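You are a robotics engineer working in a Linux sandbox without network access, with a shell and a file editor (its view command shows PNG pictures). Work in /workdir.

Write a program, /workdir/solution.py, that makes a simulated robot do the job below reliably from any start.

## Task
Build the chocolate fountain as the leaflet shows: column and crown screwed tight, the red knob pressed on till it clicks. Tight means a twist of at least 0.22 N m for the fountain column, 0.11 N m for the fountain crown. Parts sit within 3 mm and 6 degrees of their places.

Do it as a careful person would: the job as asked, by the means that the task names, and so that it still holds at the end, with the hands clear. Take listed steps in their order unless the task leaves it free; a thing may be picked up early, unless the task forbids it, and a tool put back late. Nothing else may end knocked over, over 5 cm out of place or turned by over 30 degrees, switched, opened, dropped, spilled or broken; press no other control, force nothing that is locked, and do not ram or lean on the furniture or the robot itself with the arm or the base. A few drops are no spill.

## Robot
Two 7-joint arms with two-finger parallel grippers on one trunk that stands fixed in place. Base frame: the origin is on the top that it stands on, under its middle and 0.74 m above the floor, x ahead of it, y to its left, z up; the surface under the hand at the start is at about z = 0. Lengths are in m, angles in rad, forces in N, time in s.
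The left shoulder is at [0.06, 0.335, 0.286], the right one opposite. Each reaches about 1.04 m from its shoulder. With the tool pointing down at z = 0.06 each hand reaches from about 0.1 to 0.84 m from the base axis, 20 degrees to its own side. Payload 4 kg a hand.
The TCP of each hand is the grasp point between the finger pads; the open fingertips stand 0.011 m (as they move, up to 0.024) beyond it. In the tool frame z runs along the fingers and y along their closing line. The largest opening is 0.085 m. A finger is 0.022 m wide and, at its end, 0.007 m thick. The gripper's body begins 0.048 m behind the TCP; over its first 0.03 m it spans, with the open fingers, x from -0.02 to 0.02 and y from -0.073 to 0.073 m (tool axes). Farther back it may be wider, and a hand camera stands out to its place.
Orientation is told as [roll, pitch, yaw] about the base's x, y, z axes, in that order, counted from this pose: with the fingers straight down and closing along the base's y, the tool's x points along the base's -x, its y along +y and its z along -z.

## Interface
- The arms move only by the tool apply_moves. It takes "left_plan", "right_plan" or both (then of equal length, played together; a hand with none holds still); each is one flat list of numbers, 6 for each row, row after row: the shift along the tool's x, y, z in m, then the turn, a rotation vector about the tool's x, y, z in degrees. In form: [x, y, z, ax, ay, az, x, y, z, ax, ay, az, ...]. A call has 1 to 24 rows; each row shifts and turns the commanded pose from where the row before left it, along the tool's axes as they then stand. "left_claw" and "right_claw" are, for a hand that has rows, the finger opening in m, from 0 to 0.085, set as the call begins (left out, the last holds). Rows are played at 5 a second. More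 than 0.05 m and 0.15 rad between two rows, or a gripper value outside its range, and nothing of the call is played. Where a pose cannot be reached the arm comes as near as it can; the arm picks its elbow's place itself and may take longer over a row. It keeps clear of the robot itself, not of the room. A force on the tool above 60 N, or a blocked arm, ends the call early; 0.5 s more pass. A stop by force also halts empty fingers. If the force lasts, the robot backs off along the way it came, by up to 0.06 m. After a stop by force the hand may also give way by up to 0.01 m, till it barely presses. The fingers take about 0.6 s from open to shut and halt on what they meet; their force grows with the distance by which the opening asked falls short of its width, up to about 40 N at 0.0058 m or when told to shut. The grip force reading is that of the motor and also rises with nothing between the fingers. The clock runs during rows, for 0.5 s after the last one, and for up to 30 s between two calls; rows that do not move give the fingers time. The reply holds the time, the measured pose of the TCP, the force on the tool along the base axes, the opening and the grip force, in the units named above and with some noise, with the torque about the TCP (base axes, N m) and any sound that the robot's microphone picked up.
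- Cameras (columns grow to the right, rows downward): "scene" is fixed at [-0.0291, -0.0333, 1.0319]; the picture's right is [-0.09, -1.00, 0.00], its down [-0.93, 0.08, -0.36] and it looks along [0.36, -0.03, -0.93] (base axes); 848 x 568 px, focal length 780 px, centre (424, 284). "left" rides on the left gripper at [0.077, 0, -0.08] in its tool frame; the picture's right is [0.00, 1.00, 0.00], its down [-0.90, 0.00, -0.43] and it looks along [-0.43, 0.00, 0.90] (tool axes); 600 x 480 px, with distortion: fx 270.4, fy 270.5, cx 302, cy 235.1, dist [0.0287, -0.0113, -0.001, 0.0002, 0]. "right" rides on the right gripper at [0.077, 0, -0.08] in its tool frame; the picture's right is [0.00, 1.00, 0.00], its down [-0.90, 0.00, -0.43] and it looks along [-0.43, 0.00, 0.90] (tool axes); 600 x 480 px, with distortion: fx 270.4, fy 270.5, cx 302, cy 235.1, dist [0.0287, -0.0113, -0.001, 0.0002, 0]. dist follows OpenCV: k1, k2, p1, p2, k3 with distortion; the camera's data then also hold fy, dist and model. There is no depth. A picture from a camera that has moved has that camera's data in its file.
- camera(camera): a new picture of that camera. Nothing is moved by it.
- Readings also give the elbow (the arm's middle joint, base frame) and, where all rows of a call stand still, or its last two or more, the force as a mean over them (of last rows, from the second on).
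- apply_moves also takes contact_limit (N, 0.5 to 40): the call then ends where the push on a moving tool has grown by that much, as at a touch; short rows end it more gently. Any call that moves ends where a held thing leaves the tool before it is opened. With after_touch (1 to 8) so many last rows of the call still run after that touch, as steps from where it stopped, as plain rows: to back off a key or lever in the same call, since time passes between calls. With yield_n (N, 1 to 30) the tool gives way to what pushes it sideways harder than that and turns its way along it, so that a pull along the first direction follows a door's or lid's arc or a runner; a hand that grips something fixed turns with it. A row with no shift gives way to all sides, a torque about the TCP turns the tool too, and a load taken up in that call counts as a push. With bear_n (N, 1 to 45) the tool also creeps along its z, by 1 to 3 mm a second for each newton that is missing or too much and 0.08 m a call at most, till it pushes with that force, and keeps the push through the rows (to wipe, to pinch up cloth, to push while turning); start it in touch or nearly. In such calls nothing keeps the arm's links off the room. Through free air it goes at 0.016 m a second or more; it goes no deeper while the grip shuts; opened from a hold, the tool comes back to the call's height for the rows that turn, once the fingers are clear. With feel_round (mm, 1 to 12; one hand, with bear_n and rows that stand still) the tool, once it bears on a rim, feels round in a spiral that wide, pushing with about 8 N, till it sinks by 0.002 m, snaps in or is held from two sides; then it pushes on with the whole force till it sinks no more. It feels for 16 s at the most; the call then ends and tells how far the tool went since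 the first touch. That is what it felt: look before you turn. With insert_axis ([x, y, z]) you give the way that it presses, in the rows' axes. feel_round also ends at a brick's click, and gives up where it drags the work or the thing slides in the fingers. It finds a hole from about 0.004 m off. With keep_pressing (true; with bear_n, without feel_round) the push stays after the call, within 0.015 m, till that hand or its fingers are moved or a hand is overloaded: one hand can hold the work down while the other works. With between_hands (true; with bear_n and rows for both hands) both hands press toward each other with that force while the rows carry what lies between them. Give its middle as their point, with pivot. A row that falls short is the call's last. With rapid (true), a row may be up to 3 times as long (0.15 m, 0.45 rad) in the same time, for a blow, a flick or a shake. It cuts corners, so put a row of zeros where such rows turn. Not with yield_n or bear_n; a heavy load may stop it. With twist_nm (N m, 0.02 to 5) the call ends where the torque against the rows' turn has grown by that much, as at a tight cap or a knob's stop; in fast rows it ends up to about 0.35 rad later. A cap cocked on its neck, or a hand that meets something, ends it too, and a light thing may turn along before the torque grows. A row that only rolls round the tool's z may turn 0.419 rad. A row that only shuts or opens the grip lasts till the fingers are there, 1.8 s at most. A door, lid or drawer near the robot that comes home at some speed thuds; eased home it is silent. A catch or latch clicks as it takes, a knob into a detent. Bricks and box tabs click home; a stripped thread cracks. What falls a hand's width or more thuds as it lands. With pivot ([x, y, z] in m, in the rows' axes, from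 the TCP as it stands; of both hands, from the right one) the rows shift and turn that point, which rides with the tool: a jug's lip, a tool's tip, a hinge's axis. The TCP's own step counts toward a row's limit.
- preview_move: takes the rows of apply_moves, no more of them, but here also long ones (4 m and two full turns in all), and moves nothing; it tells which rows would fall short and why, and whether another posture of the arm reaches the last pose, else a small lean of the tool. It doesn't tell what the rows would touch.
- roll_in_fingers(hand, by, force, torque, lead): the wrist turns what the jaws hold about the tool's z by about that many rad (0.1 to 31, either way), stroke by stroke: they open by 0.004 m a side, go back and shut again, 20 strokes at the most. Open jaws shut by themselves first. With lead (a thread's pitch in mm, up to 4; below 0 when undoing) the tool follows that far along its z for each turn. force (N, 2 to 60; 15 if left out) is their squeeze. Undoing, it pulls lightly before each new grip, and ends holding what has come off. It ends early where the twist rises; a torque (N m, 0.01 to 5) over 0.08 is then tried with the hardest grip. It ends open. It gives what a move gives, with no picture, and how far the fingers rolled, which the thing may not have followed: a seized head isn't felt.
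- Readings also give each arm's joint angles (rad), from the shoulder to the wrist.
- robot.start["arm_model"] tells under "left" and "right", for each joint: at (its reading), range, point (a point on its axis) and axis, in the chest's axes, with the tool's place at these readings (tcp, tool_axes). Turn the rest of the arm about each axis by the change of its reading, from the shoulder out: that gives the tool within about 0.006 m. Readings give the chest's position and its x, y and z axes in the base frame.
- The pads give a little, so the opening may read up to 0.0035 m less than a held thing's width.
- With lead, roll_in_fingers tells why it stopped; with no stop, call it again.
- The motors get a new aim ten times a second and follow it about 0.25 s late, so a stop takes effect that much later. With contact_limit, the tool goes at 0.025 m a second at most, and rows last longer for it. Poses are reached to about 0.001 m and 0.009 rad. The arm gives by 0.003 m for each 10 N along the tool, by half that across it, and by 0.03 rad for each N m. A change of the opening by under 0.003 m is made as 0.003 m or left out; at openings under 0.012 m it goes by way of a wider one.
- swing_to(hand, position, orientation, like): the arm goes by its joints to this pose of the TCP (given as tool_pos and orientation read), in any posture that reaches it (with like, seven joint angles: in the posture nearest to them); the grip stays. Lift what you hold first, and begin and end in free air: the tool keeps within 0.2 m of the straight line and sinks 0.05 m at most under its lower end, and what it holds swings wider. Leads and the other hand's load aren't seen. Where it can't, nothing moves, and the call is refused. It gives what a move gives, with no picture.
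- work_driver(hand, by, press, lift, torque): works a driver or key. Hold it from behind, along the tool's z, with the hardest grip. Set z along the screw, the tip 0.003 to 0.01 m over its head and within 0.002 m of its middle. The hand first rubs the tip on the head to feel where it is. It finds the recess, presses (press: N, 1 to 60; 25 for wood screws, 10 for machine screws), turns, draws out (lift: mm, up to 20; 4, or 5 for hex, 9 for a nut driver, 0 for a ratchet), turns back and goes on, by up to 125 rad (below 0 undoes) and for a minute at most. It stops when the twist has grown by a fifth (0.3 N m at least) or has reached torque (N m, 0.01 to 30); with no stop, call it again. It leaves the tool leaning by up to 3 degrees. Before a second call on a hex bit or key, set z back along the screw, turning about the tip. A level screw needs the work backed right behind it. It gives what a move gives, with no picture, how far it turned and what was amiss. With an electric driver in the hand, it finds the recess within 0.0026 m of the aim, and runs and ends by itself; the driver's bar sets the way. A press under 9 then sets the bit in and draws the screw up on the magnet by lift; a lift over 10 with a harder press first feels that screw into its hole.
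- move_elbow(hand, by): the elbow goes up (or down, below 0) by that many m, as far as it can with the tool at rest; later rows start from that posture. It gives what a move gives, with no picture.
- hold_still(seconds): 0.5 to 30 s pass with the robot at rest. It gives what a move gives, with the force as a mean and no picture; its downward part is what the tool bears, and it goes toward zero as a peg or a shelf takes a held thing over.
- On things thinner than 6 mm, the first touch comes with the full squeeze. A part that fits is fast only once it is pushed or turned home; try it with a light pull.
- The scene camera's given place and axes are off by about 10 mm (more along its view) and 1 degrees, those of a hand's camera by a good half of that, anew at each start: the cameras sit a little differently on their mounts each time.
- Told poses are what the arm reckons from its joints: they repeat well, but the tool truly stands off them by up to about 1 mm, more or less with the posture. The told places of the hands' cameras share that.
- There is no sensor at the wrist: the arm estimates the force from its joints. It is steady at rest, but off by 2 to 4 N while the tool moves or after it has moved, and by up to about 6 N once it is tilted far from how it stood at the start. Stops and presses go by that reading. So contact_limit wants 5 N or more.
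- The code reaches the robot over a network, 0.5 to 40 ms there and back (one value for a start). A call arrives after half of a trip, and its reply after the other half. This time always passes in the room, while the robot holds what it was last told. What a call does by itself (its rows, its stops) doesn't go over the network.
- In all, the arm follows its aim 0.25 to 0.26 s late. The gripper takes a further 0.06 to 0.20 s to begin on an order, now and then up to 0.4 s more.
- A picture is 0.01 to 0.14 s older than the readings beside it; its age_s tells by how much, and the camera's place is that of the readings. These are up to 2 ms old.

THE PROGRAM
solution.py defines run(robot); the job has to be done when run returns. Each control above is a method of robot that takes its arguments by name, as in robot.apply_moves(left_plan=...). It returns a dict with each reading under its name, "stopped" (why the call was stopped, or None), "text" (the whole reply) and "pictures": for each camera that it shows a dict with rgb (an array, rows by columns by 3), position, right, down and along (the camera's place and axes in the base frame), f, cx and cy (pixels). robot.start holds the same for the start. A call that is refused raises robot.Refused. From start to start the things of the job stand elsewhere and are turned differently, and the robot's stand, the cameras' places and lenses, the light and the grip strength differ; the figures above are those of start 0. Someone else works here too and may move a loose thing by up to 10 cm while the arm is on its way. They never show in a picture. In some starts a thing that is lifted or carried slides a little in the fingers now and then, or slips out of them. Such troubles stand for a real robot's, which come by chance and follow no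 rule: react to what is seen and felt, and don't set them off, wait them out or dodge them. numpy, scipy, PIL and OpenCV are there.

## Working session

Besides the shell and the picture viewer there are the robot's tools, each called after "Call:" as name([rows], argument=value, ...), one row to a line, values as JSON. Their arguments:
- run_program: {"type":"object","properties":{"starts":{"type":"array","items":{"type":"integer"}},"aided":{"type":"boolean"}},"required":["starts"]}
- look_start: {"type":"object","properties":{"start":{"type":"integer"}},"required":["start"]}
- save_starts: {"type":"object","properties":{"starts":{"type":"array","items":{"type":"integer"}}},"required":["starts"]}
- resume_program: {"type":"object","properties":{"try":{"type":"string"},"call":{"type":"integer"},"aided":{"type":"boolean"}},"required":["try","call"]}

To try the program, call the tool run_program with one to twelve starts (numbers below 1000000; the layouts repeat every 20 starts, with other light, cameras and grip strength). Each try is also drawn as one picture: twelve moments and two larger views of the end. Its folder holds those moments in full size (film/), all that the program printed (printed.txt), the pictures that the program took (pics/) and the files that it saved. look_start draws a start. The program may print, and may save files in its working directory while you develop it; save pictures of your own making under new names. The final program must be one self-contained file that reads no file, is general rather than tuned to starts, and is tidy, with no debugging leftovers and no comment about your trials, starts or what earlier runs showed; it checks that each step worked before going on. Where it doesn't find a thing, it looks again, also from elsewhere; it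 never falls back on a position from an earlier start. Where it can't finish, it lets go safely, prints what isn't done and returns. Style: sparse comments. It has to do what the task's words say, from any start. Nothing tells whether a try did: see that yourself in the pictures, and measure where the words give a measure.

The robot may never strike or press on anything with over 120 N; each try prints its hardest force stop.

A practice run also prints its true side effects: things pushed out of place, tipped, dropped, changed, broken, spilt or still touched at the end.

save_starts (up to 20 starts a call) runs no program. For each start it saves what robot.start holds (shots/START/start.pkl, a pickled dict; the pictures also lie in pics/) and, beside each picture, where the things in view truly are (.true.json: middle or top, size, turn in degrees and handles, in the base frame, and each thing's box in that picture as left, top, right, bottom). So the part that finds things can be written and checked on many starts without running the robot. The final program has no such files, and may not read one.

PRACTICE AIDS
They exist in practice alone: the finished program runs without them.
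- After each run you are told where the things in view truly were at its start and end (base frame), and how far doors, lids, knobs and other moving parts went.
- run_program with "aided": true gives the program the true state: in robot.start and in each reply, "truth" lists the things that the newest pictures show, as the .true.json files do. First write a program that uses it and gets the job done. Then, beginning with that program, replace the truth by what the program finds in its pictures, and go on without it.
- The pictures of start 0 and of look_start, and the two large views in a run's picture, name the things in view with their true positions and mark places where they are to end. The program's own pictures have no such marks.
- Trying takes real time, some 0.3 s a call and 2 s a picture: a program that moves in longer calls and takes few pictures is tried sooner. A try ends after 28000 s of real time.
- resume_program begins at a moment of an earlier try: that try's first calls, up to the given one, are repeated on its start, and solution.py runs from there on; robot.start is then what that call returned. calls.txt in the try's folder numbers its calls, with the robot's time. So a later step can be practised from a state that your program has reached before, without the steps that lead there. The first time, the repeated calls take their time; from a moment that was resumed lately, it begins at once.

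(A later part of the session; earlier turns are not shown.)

View /workdir/v/a.png

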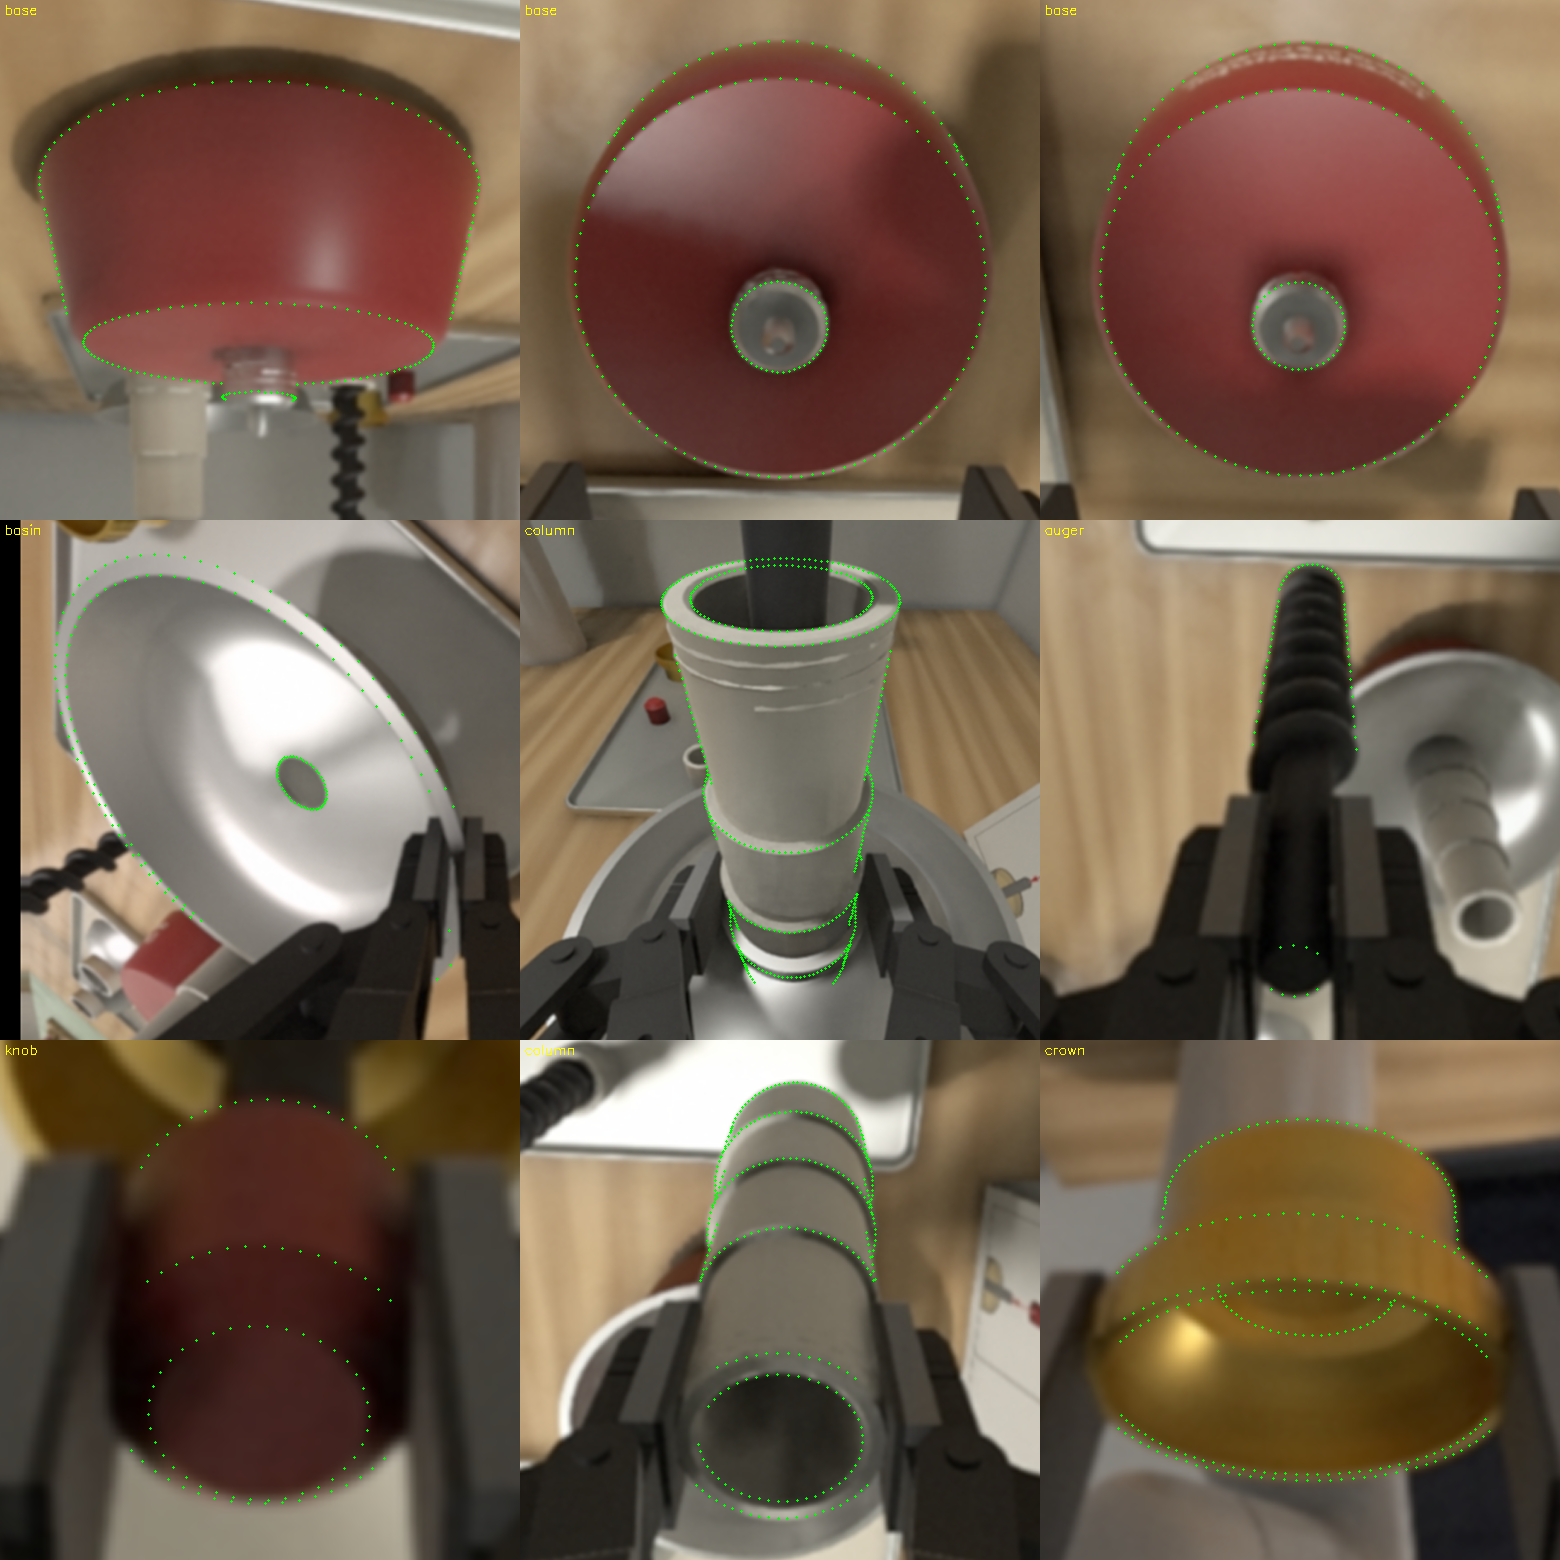

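```bash
cd /workdir; ls; ls src runs; wc -l src/*; cat src/a_head.py src/b_shape.py
```

```text
ba0.py
cal0.pkl
cal1.pkl
cal2.pkl
dbg.py
fing.py
geo.py
kin.py
lib0.py
lib1.py
lib2.py
lib3.py
lib4.py
mk.sh
ortho.py
pics
rect.py
runs
sheet.py
shots
solution.py
src
start0
t1.py
t10.py
t11.py
t2.py
t3.py
t4.py
t5.py
t6.py
t7.py
t8.py
t9.py
truth.pkl
v
vis.py
vt.py
runs:
002_start0
003_start0
004_start0
005_start0
006_start0
007_start0
008_start0
009_start0
010_start0
011_start0
012_start0
013_start0
014_start0

src:
a_head.py
b_shape.py
c_vision.py
   42 src/a_head.py
   89 src/b_shape.py
  227 src/c_vision.py
  358 total
"""Builds the chocolate fountain: finds the parts with the hand cameras, stacks, screws and presses them."""
import cv2
import numpy as np
from scipy.optimize import least_squares
from scipy.spatial.transform import Rotation as Rot

UP = np.array([0.0, 0.0, 1.0])
DOWN = np.diag([-1.0, 1.0, -1.0])
CAMERA_AT = np.array([0.077, 0.0, -0.08])
CAMERA_AXES = Rot.from_euler('zy', [90, -25.5], degrees=True).as_matrix()
TRAY = 0.004


def unit(v):
    return v / (np.linalg.norm(v, axis=-1, keepdims=True) + 1e-12)


def wrap(angle):
    return (angle + np.pi) % (2 * np.pi) - np.pi


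def orient(yaw=0.0, pitch=0.0, roll=0.0):
    return Rot.from_euler('xyz', [roll, pitch, yaw], degrees=True).as_matrix() @ DOWN


def tilted(axis):
    """The shortest turn that takes the vertical into this axis."""
    x, y, z = axis
    k = 1 / (1 + z)
    return np.array([[1 - k * x * x, -k * x * y, x], [-k * x * y, 1 - k * y * y, y], [-x, -y, z]])


def circle(r, z, n):
    a = np.linspace(0, 2 * np.pi, n, endpoint=False)
    return np.c_[r * np.cos(a), r * np.sin(a), np.full(n, z)]


def finger_reach(opening):
    """How far the fingertips stand beyond the TCP."""
    return 0.05715 * np.sqrt(1 - (opening / 0.1143 - 0.099) ** 2) - 0.0327


class Shape:
    """A body of revolution: half sections, circular edges and straight flanks as (radius, height) in mm.

    Its pose is (foot, axis).
    """
    CELL = 0.0005

    def __init__(self, sections, rings, flanks=(), colour='pale'):
        self.sections = [np.array(s) / 1000 for s in sections]
        self.rings = np.reshape(rings, (-1, 2)) / 1000
        self.flanks = np.reshape(flanks, (-1, 2, 2)) / 1000
        self.colour = colour
        self.radius, self.height = np.vstack(self.sections).max(0)
        solid = np.zeros((int(self.height / self.CELL) + 4, int(self.radius / self.CELL) + 4), np.uint8)
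        for section in self.sections:
            cv2.fillPoly(solid, [np.rint(section / self.CELL + [0, 1]).astype(np.int32)], 1)
        self.solid = cv2.erode(solid, np.ones((3, 3), np.uint8)) > 0
        cells = np.argwhere(self.solid) * self.CELL
        z, r = cells[np.random.default_rng(0).choice(len(cells), 40)].T
        self.inside = circle(1, 0, 40) * r[:, None] + UP * z[:, None]

    @classmethod
    def stack(cls, levels):
        raised = [(shape, UP[1:] * z) for shape, z in levels]
        return cls([(s + up) * 1000 for shape, up in raised for s in shape.sections],
                   np.vstack([shape.rings + up for shape, up in raised]) * 1000,
                   np.vstack([shape.flanks + up for shape, up in raised]) * 1000, levels[-1][0].colour)

    def hides(self, pose, points, eye):
        R = tilted(pose[1])
        points, eye = (points - pose[0]) @ R, (eye - pose[0]) @ R
        way = unit(eye - points)
        nearest = ((UP * self.height / 2 - points) * way).sum(1)
        span = np.hypot(self.radius, self.height / 2)
        steps = np.maximum(nearest[:, None] + np.arange(-span, span, 0.0015), 0.001).astype(np.float32)
        x, y, z = (p[:, None] + w[:, None] * steps for p, w in zip(np.float32(points.T), np.float32(way.T)))
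        rows, columns = self.solid.shape
        r = np.minimum(np.sqrt(x * x + y * y) / self.CELL + 0.5, columns - 1).astype(int)
        return self.solid[(z / self.CELL + 1.5).clip(0, rows - 1).astype(int), r].any(1)

    def outline(self, pose, eye, spacing):
        """Points and tangents, in the shape's own axes, of the lines that it may show to an eye."""
        eye = (eye - pose[0]) @ tilted(pose[1])
        points = [circle(r, z, int(np.clip(2 * np.pi * r / spacing, 12, 100))) for r, z in self.rings]
        tangents = [unit(np.cross(UP, ring)) for ring in points]
        for (r0, z0), (r1, z1) in self.flanks:
            cos = (r0 + (r1 - r0) / (z1 - z0) * (eye[2] - z0)) / (np.hypot(eye[0], eye[1]) + 1e-9)
            if abs(cos) > 0.9:
                continue
            for a in np.arctan2(eye[1], eye[0]) + np.array([1, -1]) * np.arccos(cos):
                low, high = (np.array([r * np.cos(a), r * np.sin(a), z]) for r, z in ((r0, z0), (r1, z1)))
                n = int(np.clip(np.linalg.norm(np.cross(high - low, unit(eye - low))) / spacing, 2, 30))
                points.append(low + np.linspace(0.1, 0.9, n)[:, None] * (high - low))
                tangents.append(np.tile(unit(high - low), (n, 1)))
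        return np.vstack(points), np.vstack(tangents)


def tier(skirt, outer, inner):
    waist = (skirt + outer) / 2 + 2
    return Shape([[(skirt, 0), (waist, 12), (outer, 20), (outer, 32), (inner, 32), (inner, 20), (waist - 3, 10),
                   (skirt - 3, 0)]],
                 [(outer, 32), (inner, 32), (skirt, 0), (outer, 20), (inner, 20)], [((outer, 20), (outer, 32))])


SHAPES = {
    'base': Shape([[(0, 0), (60, 0), (60, 7), (72, 7), (62.5, 51), (58.5, 55), (12.5, 55), (12.5, 70), (10, 73),
                    (3, 73), (3, 83), (0, 83)]],
                  [(72, 7), (58.5, 55), (12.6, 70)], [((71.5, 9), (63, 50))], 'red'),
    'basin': Shape([[(13, 0), (62, 0), (82, 12), (92, 34), (86.8, 34), (77, 14), (60, 3), (13, 3)]],
                   [(92.1, 34), (86.8, 34), (13.2, 3)]),
    'column': Shape([[(13, 0), (24.5, 0), (24.5, 39), (22, 40), (22, 74.5), (19.5, 75.5), (19.5, 110), (17, 111),
                      (17, 149), (13, 149)]],
                    [(17, 149), (13.1, 149), (19.5, 110), (22, 74.5), (24.5, 39), (24.5, 0)],
                    [((24.5, 0), (24.5, 39)), ((22, 41), (22, 74)), ((19.5, 76), (19.5, 110)),
                     ((17, 112), (17, 146))]),
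    'auger': Shape([[(0, 0), (11.3, 0), (11.3, 13), (9, 13), (9, 130), (6, 130), (6, 177), (4.5, 180), (0, 180)]],
                   [(4.5, 180), (11.3, 0)], [((6, 135), (6, 176)), ((11, 0), (11, 130))], 'dark'),
    'large tier': tier(66.8, 26.5, 22.4),
    'middle tier': tier(53.8, 24.1, 19.8),
    'small tier': tier(40.8, 21.6, 17.4),
    'crown': Shape([[(18, 0), (22, 0), (22, 12), (27.8, 20), (27.8, 29), (25.6, 29), (25.6, 21), (19, 13),
                     (12.8, 13), (12.8, 10), (18, 10)]],
                   [(27.8, 29), (25.6, 29), (22, 0), (12.8, 13), (27.8, 20)],
                   [((27.8, 20), (27.8, 29)), ((22, 0), (22, 12))], 'gold'),
    'knob': Shape([[(0, 0), (10.8, 0), (10.8, 19.4), (7.2, 23), (0, 23)]],
                  [(10.8, 19.4), (7.2, 23), (10.6, 0)], [((10.8, 0), (10.8, 19))], 'red'),
}
```

```bash
cd /workdir; cat src/c_vision.py; cat vt.py t11.py
```

```text
class View:
    """A hand camera's picture. The mount is the camera's shift and turn from where it is told to be."""

    def __init__(self, picture, opening, mount):
        self.focus = np.array([picture['f'], picture.get('fy', picture['f'])])
        self.middle = np.array([picture['cx'], picture['cy']])
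        lens = np.diag([*self.focus, 1.0])
        lens[:2, 2] = self.middle
        rgb = np.float32(picture['rgb'])
        self.size = np.array(rgb.shape[1::-1])
        maps = cv2.initUndistortRectifyMap(lens, np.array(picture.get('dist', np.zeros(5)), float), None, lens,
                                           rgb.shape[1::-1], cv2.CV_32FC1)
        self.image = cv2.GaussianBlur(cv2.remap(rgb, *maps, cv2.INTER_CUBIC, borderMode=cv2.BORDER_REPLICATE),
                                      (0, 0), 0.7).clip(0, 255)
        self.frame = cv2.erode(cv2.remap(np.ones(rgb.shape[:2], np.uint8), *maps, cv2.INTER_NEAREST),
                               np.ones((9, 9), np.uint8), borderValue=0)
        axes = np.column_stack([picture['right'], picture['down'], picture['along']])
        self.told = np.array(picture['position'], float), Rot.from_matrix(axes).as_matrix()
        self.opening = opening
        self.find_edges()
        self.find_colours()
        self.remount(mount)

    def find_edges(self):
        gx, gy = (cv2.Sobel(self.image, cv2.CV_32F, *d, scale=1 / 8) for d in ((1, 0), (0, 1)))
        doubled = (gx * gx - gy * gy).mean(2) + 2j * (gx * gy).mean(2)
        slope, angle = np.sqrt(np.abs(doubled)), np.angle(doubled) / 2
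        self.grain = max(0.8, float(np.median(slope)))
        y, x = np.indices(slope.shape, np.float32)
        sides = [cv2.remap(slope, x + s * np.cos(angle), y + s * np.sin(angle), cv2.INTER_LINEAR) for s in (1, -1)]
        ridge = (slope >= np.maximum(*sides)) * self.trust(slope)
        thin = np.dstack([ridge * np.cos(2 * angle), ridge * np.sin(2 * angle)]).astype(np.float32)
        self.fields = []
        for blur in (2.2, 1.0):
            field = cv2.GaussianBlur(thin, (0, 0), blur) * np.float32(2.5 * blur)
            self.fields.append(field / np.maximum(1, np.linalg.norm(field, axis=2, keepdims=True)))

    def find_colours(self):
        r, g, b = np.moveaxis(self.image, 2, 0)
        total = r + g + b + 10
        red = ((r - 2 * g + b) / total - 0.06) / 0.12
        self.colours = {'red': red.clip(0, 1),
                        'gold': np.minimum((0.2 - b / total) / 0.06, 1 - red).clip(0, 1),
                        'pale': np.minimum((b / total - 0.22) / 0.05, 1 - red).clip(0, 1),
                        'dark': ((100 - self.image.max(2)) / 40).clip(0, 1)}

    def trust(self, slope):
        return slope ** 2 / (slope ** 2 + (3 * self.grain) ** 2)

    def placed(self, mount):
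        return self.told[0] + self.told[1] @ mount[:3], self.told[1] @ Rot.from_rotvec(mount[3:]).as_matrix()

    def remount(self, mount):
        self.eye, self.axes = self.placed(mount)
        self.tool_axes = self.told[1] @ CAMERA_AXES.T
        self.tool = self.told[0] - self.tool_axes @ CAMERA_AT
        w, tip = self.opening / 2, finger_reach(self.opening)
        gripper = [[(0.022, y, -0.046) for y in (-0.04, 0.04)] + [(0.04, y, -0.075) for y in (-0.04, 0.04)]]
        for s in (1, -1):
            gripper.append([(0.012, s * (w + y), tip + z)
                            for y, z in ((-0.001, 0.001), (0.009, 0.001), (0.018, -0.04), (-0.001, -0.04))])
            gripper.append([(0.021, s * y, z) for y, z in ((w + 0.003, tip - 0.034), (w + 0.025, tip - 0.032),
                                                           (0.08, -0.06), (0.006, -0.07))])
        self.free = self.frame.copy()
        for block in gripper:
            corners = np.vstack([block, np.array(block) * [-1, 1, 1]]) @ self.tool_axes.T + self.tool
            cv2.fillConvexPoly(self.free, cv2.convexHull(np.rint(self.project(corners)).astype(np.int32)), 0)

    def project(self, points, mount=None):
        eye, axes = (self.eye, self.axes) if mount is None else self.placed(mount)
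        q = (points - eye) @ axes
        return q[..., :2] / np.maximum(q[..., 2:], 0.01) * self.focus + self.middle

    def read(self, plane, pixels, how=cv2.INTER_LINEAR):
        flat = np.float32(pixels).reshape(len(pixels), -1, 2)
        return cv2.remap(plane, flat, None, how).reshape(*pixels.shape[:-1], *plane.shape[2:])

    def shows(self, points):
        return self.read(self.free, self.project(points), cv2.INTER_NEAREST) > 0

    def lines(self, shape, pose, others=(), step=2.5):
        """The visible outline: points in the shape's axes and their normals in the picture."""
        distance = np.linalg.norm(self.eye - pose[0] - pose[1] * shape.height / 2)
        points, tangents = shape.outline(pose, self.eye, step * distance / self.focus[0])
        R = tilted(pose[1])
        world = pose[0] + points @ R.T
        seen = self.shows(world)
        for other, at in [(shape, pose), *others]:
            seen[seen] = ~other.hides(at, world[seen], self.eye)
        along = unit(self.project(world[seen] + 1e-4 * tangents[seen] @ R.T) - self.project(world[seen]))
        return points[seen], along[:, ::-1] * [-1, 1]

    def match(self, points, normals, level):
        """For each placing of an outline, the summed agreement of the picture's edges with it."""
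        x, y = normals.T
        return (self.read(self.fields[level], self.project(points)) * np.c_[x * x - y * y, 2 * x * y]).sum((1, 2))

    def tint(self, shape, points):
        seen = self.shows(points)
        return (self.read(self.colours[shape.colour], self.project(points)) * seen).sum(-1) / (seen.sum(-1) + 1)

    def edges(self, points, normals, reach):
        """The edge nearest to each point along its normal, and how far it can be trusted."""
        pixels, steps = self.project(points), np.arange(-reach - 1, reach + 1.01, 0.5)
        beside = np.array([-1.0, 0.0, 1.0])[:, None] * (normals[:, None, ::-1] * [1, -1])
        grid = (pixels[:, None] + beside)[:, None] + (steps[:, None] * normals[:, None])[:, :, None]
        colours = self.read(self.image, grid, cv2.INTER_CUBIC).mean(2)
        slope = np.linalg.norm(colours[:, 2:] - colours[:, :-2], axis=2) / np.sqrt(3)
        before, at, after = slope[:, :-2], slope[:, 1:-1], slope[:, 2:]
        merit = ((at >= before) & (at > after)) * self.trust(at) / (1 + (steps[2:-2] / reach) ** 2)
        best = np.arange(len(pixels)), merit.argmax(1)
        a, b, c = before[best], at[best], after[best]
        shift = steps[2:-2][best[1]] + 0.5 * np.clip((a - c) / (2 * (a - 2 * b + c) - 1e-9), -0.5, 0.5)
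        return pixels + normals * shift[:, None], self.trust(b) * (merit[best] > 0)


def carried(pose, points):
    return pose[0] + points @ tilted(pose[1]).T


def fit(views, shape, pose, spread, others=(), pivot=0.0):
    """The best pose near the given one, and the share of the visible outline that the pictures bear out.

    Spread is the doubt sideways, in height and in tilt; tilts are about the height pivot.
    """
    scale = np.array(spread)[[0, 0, 1, 2, 2]]
    frame = tilted(pose[1])
    rng = np.random.default_rng(0)

    def moved(x):
        axis = unit(frame @ np.r_[x[3:] * scale[3:], 1.0])
        return pose[0] + x[:3] * scale[:3] + pivot * (pose[1] - axis), axis

    def outlines(at, step):
        found = [(view, *view.lines(shape, at, others, step)) for view in views]
        return [line for line in found if len(line[1]) >= 8]

    def agreement(xs, level):
        total = 0
        for view, points, normals in rough:
            x, y, z = (points - UP * pivot).T
            ways = np.stack([np.tile(e, (len(x), 1)) for e in np.eye(3)]
                            + [np.c_[z, 0 * z, -x] @ frame.T, np.c_[0 * z, z, -y] @ frame.T])
            total = total + view.match(carried(pose, points) + np.tensordot(xs * scale, ways, 1), normals, level)
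        return total / sum(len(line[1]) for line in rough) - 0.004 * (xs ** 2).sum(1)

    def polish(x):
        lines = outlines(moved(x), 2.5)
        if not lines:
            return moved(x), 0.0
        for reach in (2.5, 1.5):
            marks = [view.edges(carried(moved(x), points), normals, reach) for view, points, normals in lines]
            weight = np.concatenate([w for _, w in marks])

            def misfit(x):
                return np.concatenate([((view.project(carried(moved(x), points)) - found) * normals).sum(1)
                                       for (view, points, normals), (found, _) in zip(lines, marks)])
            x = least_squares(lambda x: np.r_[misfit(x) * weight, x], x, loss='soft_l1', f_scale=0.3, max_nfev=15).x
        return moved(x), float(np.mean(weight * np.exp(-(misfit(x) / 0.8) ** 2)))

    rough = outlines(pose, 5.0)
    if not rough:
        return pose, 0.0
    xs = rng.normal(size=(3000, 5)) * rng.uniform(0.3, 1.6, (3000, 1))
    for level, keep, step in ((0, 60, 0.3), (0, 60, 0.15), (1, 30, 0.07)):
        xs = xs[np.argsort(-agreement(xs, level))[:keep]]
        xs = np.vstack([xs, np.repeat(xs, 25, 0) + rng.normal(size=(25 * keep, 5)) * step])
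    return max(map(polish, (np.zeros(5), xs[agreement(xs, 1).argmax()])), key=lambda found: found[1])


def scan(views, shape, middle, half, z, taken=()):
    """The likeliest places, within a rectangle, for a shape standing upright at height z."""
    tile = 0.06
    steps = np.arange(-tile / 2, tile / 2, 0.003)
    offsets = np.stack(np.meshgrid(steps, steps, 0.0), -1).reshape(-1, 3)
    counts = np.ceil(np.array(half) / tile - 0.5).astype(int)
    found = []
    for cell in np.ndindex(*(2 * counts + 1)):
        foot = np.r_[middle[:2] + (cell - counts) * tile, z]
        near = sorted((view for view in views if view.shows(foot + shape.inside).mean() > 0.6),
                      key=lambda view: np.linalg.norm(view.eye - foot))[:3]
        tints = [view.tint(shape, foot + offsets[:, None] + shape.inside) for view in near]
        if not near or np.mean(tints, 0).max() < 0.4:
            continue
        lines = [(view, *view.lines(shape, (foot, UP), step=4.0)) for view in near]
        edges = sum(view.match(foot + offsets[:, None] + points, normals, 0) / (len(points) + 10)
                    for view, points, normals in lines if len(points))
        score = np.mean(tints, 0) * edges / (len(near) + 0.3)
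        for other, at in taken:
            score[np.linalg.norm((foot + offsets - at[0])[:, :2], axis=1) < 0.8 * max(other.radius, shape.radius)] = 0
        found.append((score.max(), foot + offsets[score.argmax()]))
    return [foot for _, foot in sorted(found, key=lambda entry: -entry[0])[:4]]


def detect(views, shape, middle, half, z, taken=(), doubt=0.001):
    best = None, 0.0
    for foot in scan(views, shape, middle, half, z, taken):
        near = [view for view in views if view.shows(foot + shape.inside).mean() > 0.6]
        if near:
            pose, score = fit(near, shape, (foot, UP), (0.002 + doubt, doubt, 0.002), taken)
            score *= min(1, 1.3 * np.mean([view.tint(shape, carried(pose, shape.inside)) for view in near]))
            best = max(best, (pose, score), key=lambda found: found[1])
    return best


def solve_mount(sightings, mount):
    """The mount that makes several views of upright parts agree. A sighting is (view, name, pose, other parts)."""
    names = sorted({name for _, name, _, _ in sightings})
    marks = []
    for view, name, pose, others in sightings:
        points, normals = view.lines(SHAPES[name], pose, others)
        marks.append((view, name, points, normals, *view.edges(carried(pose, points), normals, 1.5)))

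    def misfit(x):
        feet = dict(zip(names, x[6:].reshape(-1, 3)))
        edges = [((view.project(feet[name] + points, x[:6]) - found) * normals).sum(1) * weight
                 for view, name, points, normals, found, weight in marks]
        return np.concatenate(edges + [x[:3] / 0.01, x[3:6] / 0.01, (x[8::3] - levels) / 0.00002])

    levels = np.array([0.0 if name == 'base' else TRAY for name in names])
    feet = [np.median([pose[0] for _, other, pose, _ in sightings if other == name], 0) for name in names]
    x = np.r_[mount, np.c_[np.array(feet)[:, :2], levels].ravel()]
    for scale in (3.0, 0.4):
        x = least_squares(misfit, x, loss='soft_l1', f_scale=scale, x_scale=0.001, max_nfev=40).x
    return x[:6], float(np.median(np.abs(misfit(x))))


import pickle,functools,time,sys
exec(''.join(open(f'/workdir/src/{f}.py').read() for f in ('a_head','b_shape','c_vision')))
np.set_printoptions(precision=4,suppress=True,linewidth=200)
CAL={'left':np.r_[8.1e-3,-9.55e-3,-12.45e-3,np.radians([-0.32,0.02,-0.05])],'right':np.r_[3.05e-3,5.25e-3,-6.03e-3,np.radians([0.25,-0.12,-0.61])]}
@functools.lru_cache(3)
def LOG(run): return pickle.load(open(f'runs/{run}_start0/log.pkl','rb'))
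def V(run,i,cal=True):
    L=LOG(run)
    if isinstance(i,str): i=[k for k,x in enumerate(L) if x[1]==i][-1]
    c,t,P,r,tr=L[i]; return View(P,r[c+'_grip_width'],CAL[c]*cal)
def overlay(v,shape,pose,size=420,text=None,others=(),draw=True):
    pts=carried(pose,np.vstack([circle(r,z,16) for r,z in np.vstack(shape.sections)]))
    u=v.project(pts); lo,hi=u.min(0),u.max(0); m=(lo+hi)/2; half=min(max(hi-lo)/2*1.15+4,300); s=size/(2*half)
    M=np.array([[s,0,size/2-s*m[0]],[0,s,size/2-s*m[1]]])
    im=cv2.warpAffine((255*(v.image[...,::-1]/255.)**0.75).astype('u1'),M,(size,size),flags=cv2.INTER_CUBIC)
    if draw:
        p,_=v.lines(shape,pose,others)
        if len(p):
            for q in v.project(carried(pose,p)): cv2.circle(im,tuple(np.rint(M@[*q,1]).astype(int)),1,(0,255,0),-1)
    if text: cv2.putText(im,text,(4,14),0,0.45,(0,255,255),1)
    return im
def grid(ims,cols,out='v/a.png'):
    ims=list(ims)
    while len(ims)%cols: ims.append(np.zeros_like(ims[0]))
    cv2.imwrite(out,np.vstack([np.hstack(ims[i:i+cols]) for i in range(0,len(ims),cols)]))
TRUTH=pickle.load(open('truth.pkl','rb'))
LONG={'base':'fountain base','basin':'fountain basin','column':'fountain column','auger':'fountain auger','large tier':'large fountain tier','middle tier':'middle fountain tier','small tier':'small fountain tier','crown':'fountain crown','knob':'auger knob'}
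B=np.array([0.412,-0.0985,0])
from vt import *
ims=[]
for run,i,n,p,sp,pv in (('006',11,'base',B,(.003,.001,.003),0),('006',2,'base',B,(.003,.001,.003),0),('006',10,'base',B,(.003,.001,.003),0),
   ('006',13,'basin',[0.404,0.2172,0.034],(.004,.003,.03),0.03),('012',9,'column',B+[0,0,.058],(.003,.001,.003),0),('011',4,'auger',[0.3291,0.069,0.2389],(.003,.003,.02),0.16),
   ('014','over','knob',[0.4115,-0.0987,0.2593],(.003,.003,.03),0.01),('007',13,'column',[.439,.065,.119],(.003,.003,.02),.13),('013',17,'crown',[0.263,0.262,0.274],(.003,.003,.03),.025)):
    t=time.time(); v=V(run,i); t1=time.time(); pose,s=fit([v],SHAPES[n],(np.array(p),UP),sp,pivot=pv); print(n,pose,round(s,2),'grain %.2f  t %.2f %.2f'%(v.grain,t1-t,time.time()-t1))
    ims.append(overlay(v,SHAPES[n],pose,520,text=n))
grid(ims,3)
```

```bash
cd /workdir; cat kin.py lib4.py lib1.py lib2.py lib3.py mk.sh
```

```text
class Kinematics:
    def __init__(self, start, side):
        m = start['arm_model'][side]
        self.side = 1 if side == 'left' else -1
        chest, axes = np.array(start['chest position']), np.array(start['chest axes']).T
        self.at, self.range = np.array(m['at']), np.array(m['range'])
        self.points = np.array(m['point']) @ axes.T + chest
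        self.axes = np.array(m['axis']) @ axes.T
        self.axes /= np.linalg.norm(self.axes, axis=1)[:, None]
        self.tcp = axes @ m['tcp'] + chest
        self.rot = Rot.from_matrix(axes @ np.array(m['tool_axes']).T).as_matrix()

    def forward(self, q):
        R, t, points, axes = np.eye(3), np.zeros(3), [], []
        for p, a, turn in zip(self.points, self.axes, Rot.from_rotvec(self.axes * (q - self.at)[:, None]).as_matrix()):
            points.append(R @ p + t)
            axes.append(R @ a)
            R, t = R @ turn, t + R @ (p - turn @ p)
        return R @ self.tcp + t, R @ self.rot, np.array(points), np.array(axes)

    def error(self, q, p, R):
        here, turn, points, axes = self.forward(q)
        jac = np.vstack([np.cross(axes, here - points).T, axes.T])
        return np.r_[p - here, Rot.from_matrix(R @ turn.T).as_rotvec()], jac, points

    def posture(self, p, R, q7=None):
        """Joint angles for a pose with the elbow high and a little inward."""
        s = self.side
        wrist = p - 0.31 * R[:, 2] - self.points[1]
        bearing = np.arctan2(wrist[1], wrist[0])
        spin = np.arctan2(-R[1, 0], -R[0, 0])
        q7 = wrap(np.pi + s * (bearing - spin)) if q7 is None else q7
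        seed = np.array([-s * bearing, 0.4, 0, 1.7, 0, 1.1, np.clip(q7, -2.9, 2.9)])
        def cost(q):
            e, _, points = self.error(q, p, R)
            return np.r_[e[:3] * 100, e[3:] * 30, 5 * max(0, s * points[3, 1] - 0.27), 0.1 * q[4], 0.02 * q[2]]
        fit = least_squares(cost, seed, bounds=(self.range[:, 0] + 0.06, self.range[:, 1] - 0.06), max_nfev=60)
        return fit.x, np.linalg.norm(fit.fun[:6]) / 100

def wrap(a):
    return (a + np.pi) % (2 * np.pi) - np.pi
START0={'arm_model': {'left': {'at': [-0.03648, 0.27995, -0.58887, 1.56364, 0.1576, 1.34687, 2.57087], 'range': [[-3.05433, 3.05433], [-2.19911, 2.19911], [-3.05433, 3.05433], [0.03491, 2.53073], [-3.05433, 3.05433], [-2.04204, 2.04204], [-3.05433, 3.05433]], 'point': [[0.06, 0.33, -0.1283], [0.0598, 0.3354, 0.0], [0.1176, 0.3439, 0.2022], [0.1725, 0.3406, 0.4054], [0.3404, 0.2255, 0.3599], [0.4273, 0.1697, 0.3364], [0.427, 0.1695, 0.1689]], 'axis': [[0.0, 0.0, -1.0], [-0.0364, 0.9993, 0.0], [0.2761, 0.0101, 0.9611], [0.5032, 0.8504, -0.1534], [0.8209, -0.5259, -0.2228], [0.5394, 0.8421, -0.0004], [-0.0009, 0.0001, -1.0]], 'slides': [False, False, False, False, False, False, False], 'tcp': [0.4269, 0.1696, 0.0269], 'tool_axes': [[-1.0, -0.001, 0.0009], [-0.001, 1.0, 0.0001], [-0.0009, 0.0001, -1.0]]}, 'right': {'at': [-0.58364, 0.61279, -1.24442, 1.59541, 0.5894, 1.36258, 2.41152], 'range': [[-3.05433, 3.05433], [-2.19911, 2.19911], [-3.05433, 3.05433], [0.03491, 2.53073], [-3.05433, 3.05433], [-2.04204, 2.04204], [-3.05433, 3.05433]], 'point': [[0.06, -0.33, -0.1283], [0.057, -0.3345, 0.0], [0.1545, -0.4065, 0.1721], [0.2525, -0.4687, 0.3477], [0.4014, -0.3281, 0.3086], [0.4785, -0.2587, 0.2869], [0.4785, -0.2582, 0.1195]], 'axis': [[0.0, 0.0, 1.0], [0.5511, 0.8345, 0.0], [-0.4799, 0.3169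, -0.818], [-0.4699, 0.6945, 0.5448], [-0.7288, -0.6535, 0.2045], [-0.6675, 0.7446, 0.0009], [-0.0012, -0.0022, 1.0]], 'slides': [False, False, False, False, False, False, False], 'tcp': [0.4787, -0.2579, -0.0226], 'tool_axes': [[-1.0, -0.0008, -0.0012], [-0.0008, 1.0, 0.0022], [0.0012, 0.0022, -1.0]]}}, 'chest position': [-0.0002, 0.0001, 0.2859], 'chest axes': [[1.0, 0.0004, 0.0], [-0.0004, 1.0, 0.0], [0.0, 0.0, 1.0]]}
import numpy as np, cv2, pickle
from scipy.spatial.transform import Rotation as Rot
np.set_printoptions(precision=4, suppress=True, linewidth=200)
DOWN = np.diag([-1.0, 1.0, -1.0])
CAM = np.array([0.077, 0, -0.08])
def orient(yaw=0.0, pitch=0.0, roll=0.0):
    return Rot.from_euler('xyz', [roll, pitch, yaw], degrees=True).as_matrix() @ DOWN
class Bot:
    def __init__(s, robot):
        s.r = robot; s.last = robot.start; s.log = []; s.truth = {}
        s.note(robot.start)
    def note(s, r):
        for t in r.get('truth', []): s.truth[t['name']] = t
    def pose(s, h):
        return np.array(s.last[h + '_tool_pos'], float), Rot.from_euler('xyz', s.last[h + '_orientation']).as_matrix() @ DOWN
    def call(s, name, **k):
        s.last = getattr(s.r, name)(**k)
        extra = [l for l in s.last['text'].split('\n') if not l.startswith(('time:', 'left_', 'right_', 'chest', 'left joints', 'right joints'))]
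        if extra: print('   >>', name, extra)
        return s.last
    def rows(s, h, p1, R1, step=0.045, astep=0.14):
        p0, R0 = s.pose(h)
        rv = Rot.from_matrix(R0.T @ R1).as_rotvec()
        n = max(1, int(np.ceil(max(np.linalg.norm(p1 - p0) / step, np.linalg.norm(rv) / astep))))
        out = []
        for i in range(n):
            Ri = R0 @ Rot.from_rotvec(rv * i / n).as_matrix()
            out.append(list(Ri.T @ (p1 - p0) / n) + list(np.degrees(rv / n)))
        return out
    def play(s, h, rows, claw=None, **k):
        a = {h + '_plan': [float(x) for r in rows for x in r]}
        if claw is not None: a[h + '_claw'] = claw
        return s.call('apply_moves', **a, **k)
    def go(s, h, p, R=None, claw=None, step=0.045, astep=0.14, **k):
        if R is None: R = s.pose(h)[1]
        rows = s.rows(h, np.array(p, float), R, step, astep)
        for i in range(0, len(rows), 24):
            s.play(h, rows[i:i + 24], claw, **k)
            if s.last['stopped']: break
        return s.last
    def fine(s, h, p, R=None, **k):
        s.go(h, p, R, **k); s.go(h, p, R)
    def grip(s, h, w, n=4):
        s.play(h, [[0] * 6] * n, w)
    def snap(s, c, tag=''):
        r = s.r.camera(camera=c); s.note(r)
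        s.log.append((c, tag, r['pictures'][c], {k: v for k, v in s.last.items() if k not in ('pictures', 'text', 'arm_model')}, r.get('truth')))
        return r['pictures'][c]
    def where(s, name):
        return np.array(s.truth[name]['centre'])
    def look(s, h, target, dist, yaw, pitch, roll=0, d=(-0.55, 0, 0.835)):
        R = orient(yaw, pitch, roll)
        s.go(h, np.array(target) - R @ (np.array(d) * dist + CAM), R)
    def show(s, h, tag=''):
        l = s.last
        print(tag, h[0], 't', l['time'], l[h + '_tool_pos'], l[h + '_orientation'], 'F', l[h + '_wrist_force'], 'T', l[h + '_ft_torque'], 'w', l[h + '_grip_width'], l[h + '_grasp_force'], 'E', l[h + '_elbow'], 'q7', l[h + '_joint angles'][6])
    def save(s):
        pickle.dump(s.log, open('log.pkl', 'wb'))
from scipy.optimize import least_squares
def posture_any(K,p,R,q0):
    best=None
    s=K.side
    def cost(q):
        e,_,pts=K.error(q,p,R)
        return np.r_[e[:3]*100,e[3:]*30,5*max(0,pts[3,1]-0.28),1*max(0,0.62-pts[3,2]),0.02*(q-q0)]
    seeds=[np.array(q0)]+[np.array([0.5,0.5,0,1.8,a,b,c]) for a,b in ((0,1),(0,-1),(1.5,1),(-1.5,1)) for c in (-2,0,2)]
    for sd in seeds:
        f=least_squares(cost,np.clip(sd,K.range[:,0]+.07,K.range[:,1]-.07),bounds=(K.range[:,0]+.06,K.range[:,1]-.06),max_nfev=40)
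        if best is None or f.cost<best.cost: best=f
        if best.cost<0.003: break
    return best.x,np.linalg.norm(best.fun[:6])/100
class Bot2(Bot):
    def __init__(s,robot,start0=None):
        super().__init__(robot)
        st=robot.start if 'arm_model' in robot.start else START0
        s.K={h:Kinematics(st,h) for h in ('left','right')}
    def swing(s,h,p,R,anyp=False):
        p=np.array(p,float)
        q,e=posture_any(s.K[h],p,R,np.array(s.last[h+'_joint angles'])) if anyp else s.K[h].posture(p,R)
        if e>0.003: print('no posture',h,p,e); return False
        try: s.call('swing_to',hand=h,position=list(map(float,p)),orientation=list(map(float,Rot.from_matrix(R@DOWN).as_euler('xyz'))),like=list(map(float,q)))
        except s.r.Refused as ex: print('refused',ex); return False
        print('   swing dq',(np.array(s.last[h+'_joint angles'])-q).round(2))
        return True
    def eye(s,target,dist,yaw,elev):
        """pose whose camera sees target at elevation elev (deg above it), 8 deg above the picture's middle"""
        R=orient(yaw,-(90-17.5-elev))
        d=R@np.array([-np.sin(np.radians(17.5)),0,np.cos(np.radians(17.5))])
        return np.array(target)-d*dist-R@CAM,R
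    def shot(s,h,tag=''):
        s.call('hold_still',seconds=0.5); s.show(h,tag); return s.snap(h,tag)
CAL={'left':np.r_[8.1e-3,-9.55e-3,-12.45e-3,np.radians([-0.32,0.02,-0.05])],'right':np.r_[3.05e-3,5.25e-3,-6.03e-3,np.radians([0.25,-0.12,-0.61])]}
L,Rr='left','right'
def rotz(a): return Rot.from_euler('z',a,degrees=True).as_matrix()
def rim_grasp(az,s):
    u=np.array([np.cos(np.radians(az)),np.sin(np.radians(az)),0]); t=np.radians(21.3)
    z=-(np.cos(t)*UP+np.sin(t)*u); y=s*(np.cos(t)*u-np.sin(t)*UP)
    return u*0.0893+UP*0.034+z*(0.018-0.0243),np.column_stack([np.cross(y,z),y,z])
def view(b,h,tag):
    return View(b.shot(h,tag),CAL[h],b.last[h+'_grip_width'])
def zrows(b,h,d,n):
    R=b.pose(h)[1]; return [list(R.T@np.array(d)/n)+[0,0,0]]*n
def tru(b,n):
    b.snap('scene','truth'); return b.truth[n]
def carry(b,h,p,R=None,**k):
    if R is None: R=b.pose(h)[1]
    p0,R0=b.pose(h); rv=Rot.from_matrix(R0.T@R).as_rotvec()
    n=int(np.ceil(max(np.linalg.norm(np.array(p)-p0)/0.12,np.linalg.norm(rv)/0.7,0.01)))
    for i in range(1,n+1):
        b.go(h,p0+(np.array(p)-p0)*i/n,R0@Rot.from_rotvec(rv*i/n).as_matrix(),step=0.03,**k)
        if b.last['left_elbow'][1]>0.335: b.swing(L,*b.pose(L))
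def run(robot):
    if 'arm_model' not in robot.start: print('no arm model at resume')
    b = Bot2(robot)
    try: main(b)
    finally: b.save()
def st(b,*names,cam='right'):
    b.snap(cam,'truth')
    for n in names: t=b.truth[n]; print('   T',n,t['centre'],t['yaw'],t['tilt'],t['foot_top_z'])
def twist(b,h,step,n,names):
    for k in range(n):
        b.play(h,[[0,0,0,0,0,step]]+[[0]*6]*3); l=b.last
        print('yaw %.1f Tz %.2f'%(np.degrees(l[h+'_orientation'][2]),l[h+'_ft_torque'][2]),l[h+'_wrist_force'],end='')
        if k%3==2: b.snap('scene'); b.snap(h); print([b.truth[n]['yaw'] for n in names],end='')
        print()
def must(b):
    if b.last['stopped'] and 'left the tool' in b.last['stopped']: raise SystemExit('slipped')
cd /workdir; (cat lib1.py vis.py; grep -v "^from vis" geo.py; cat kin.py lib4.py lib2.py lib3.py; cat) > solution.py
```

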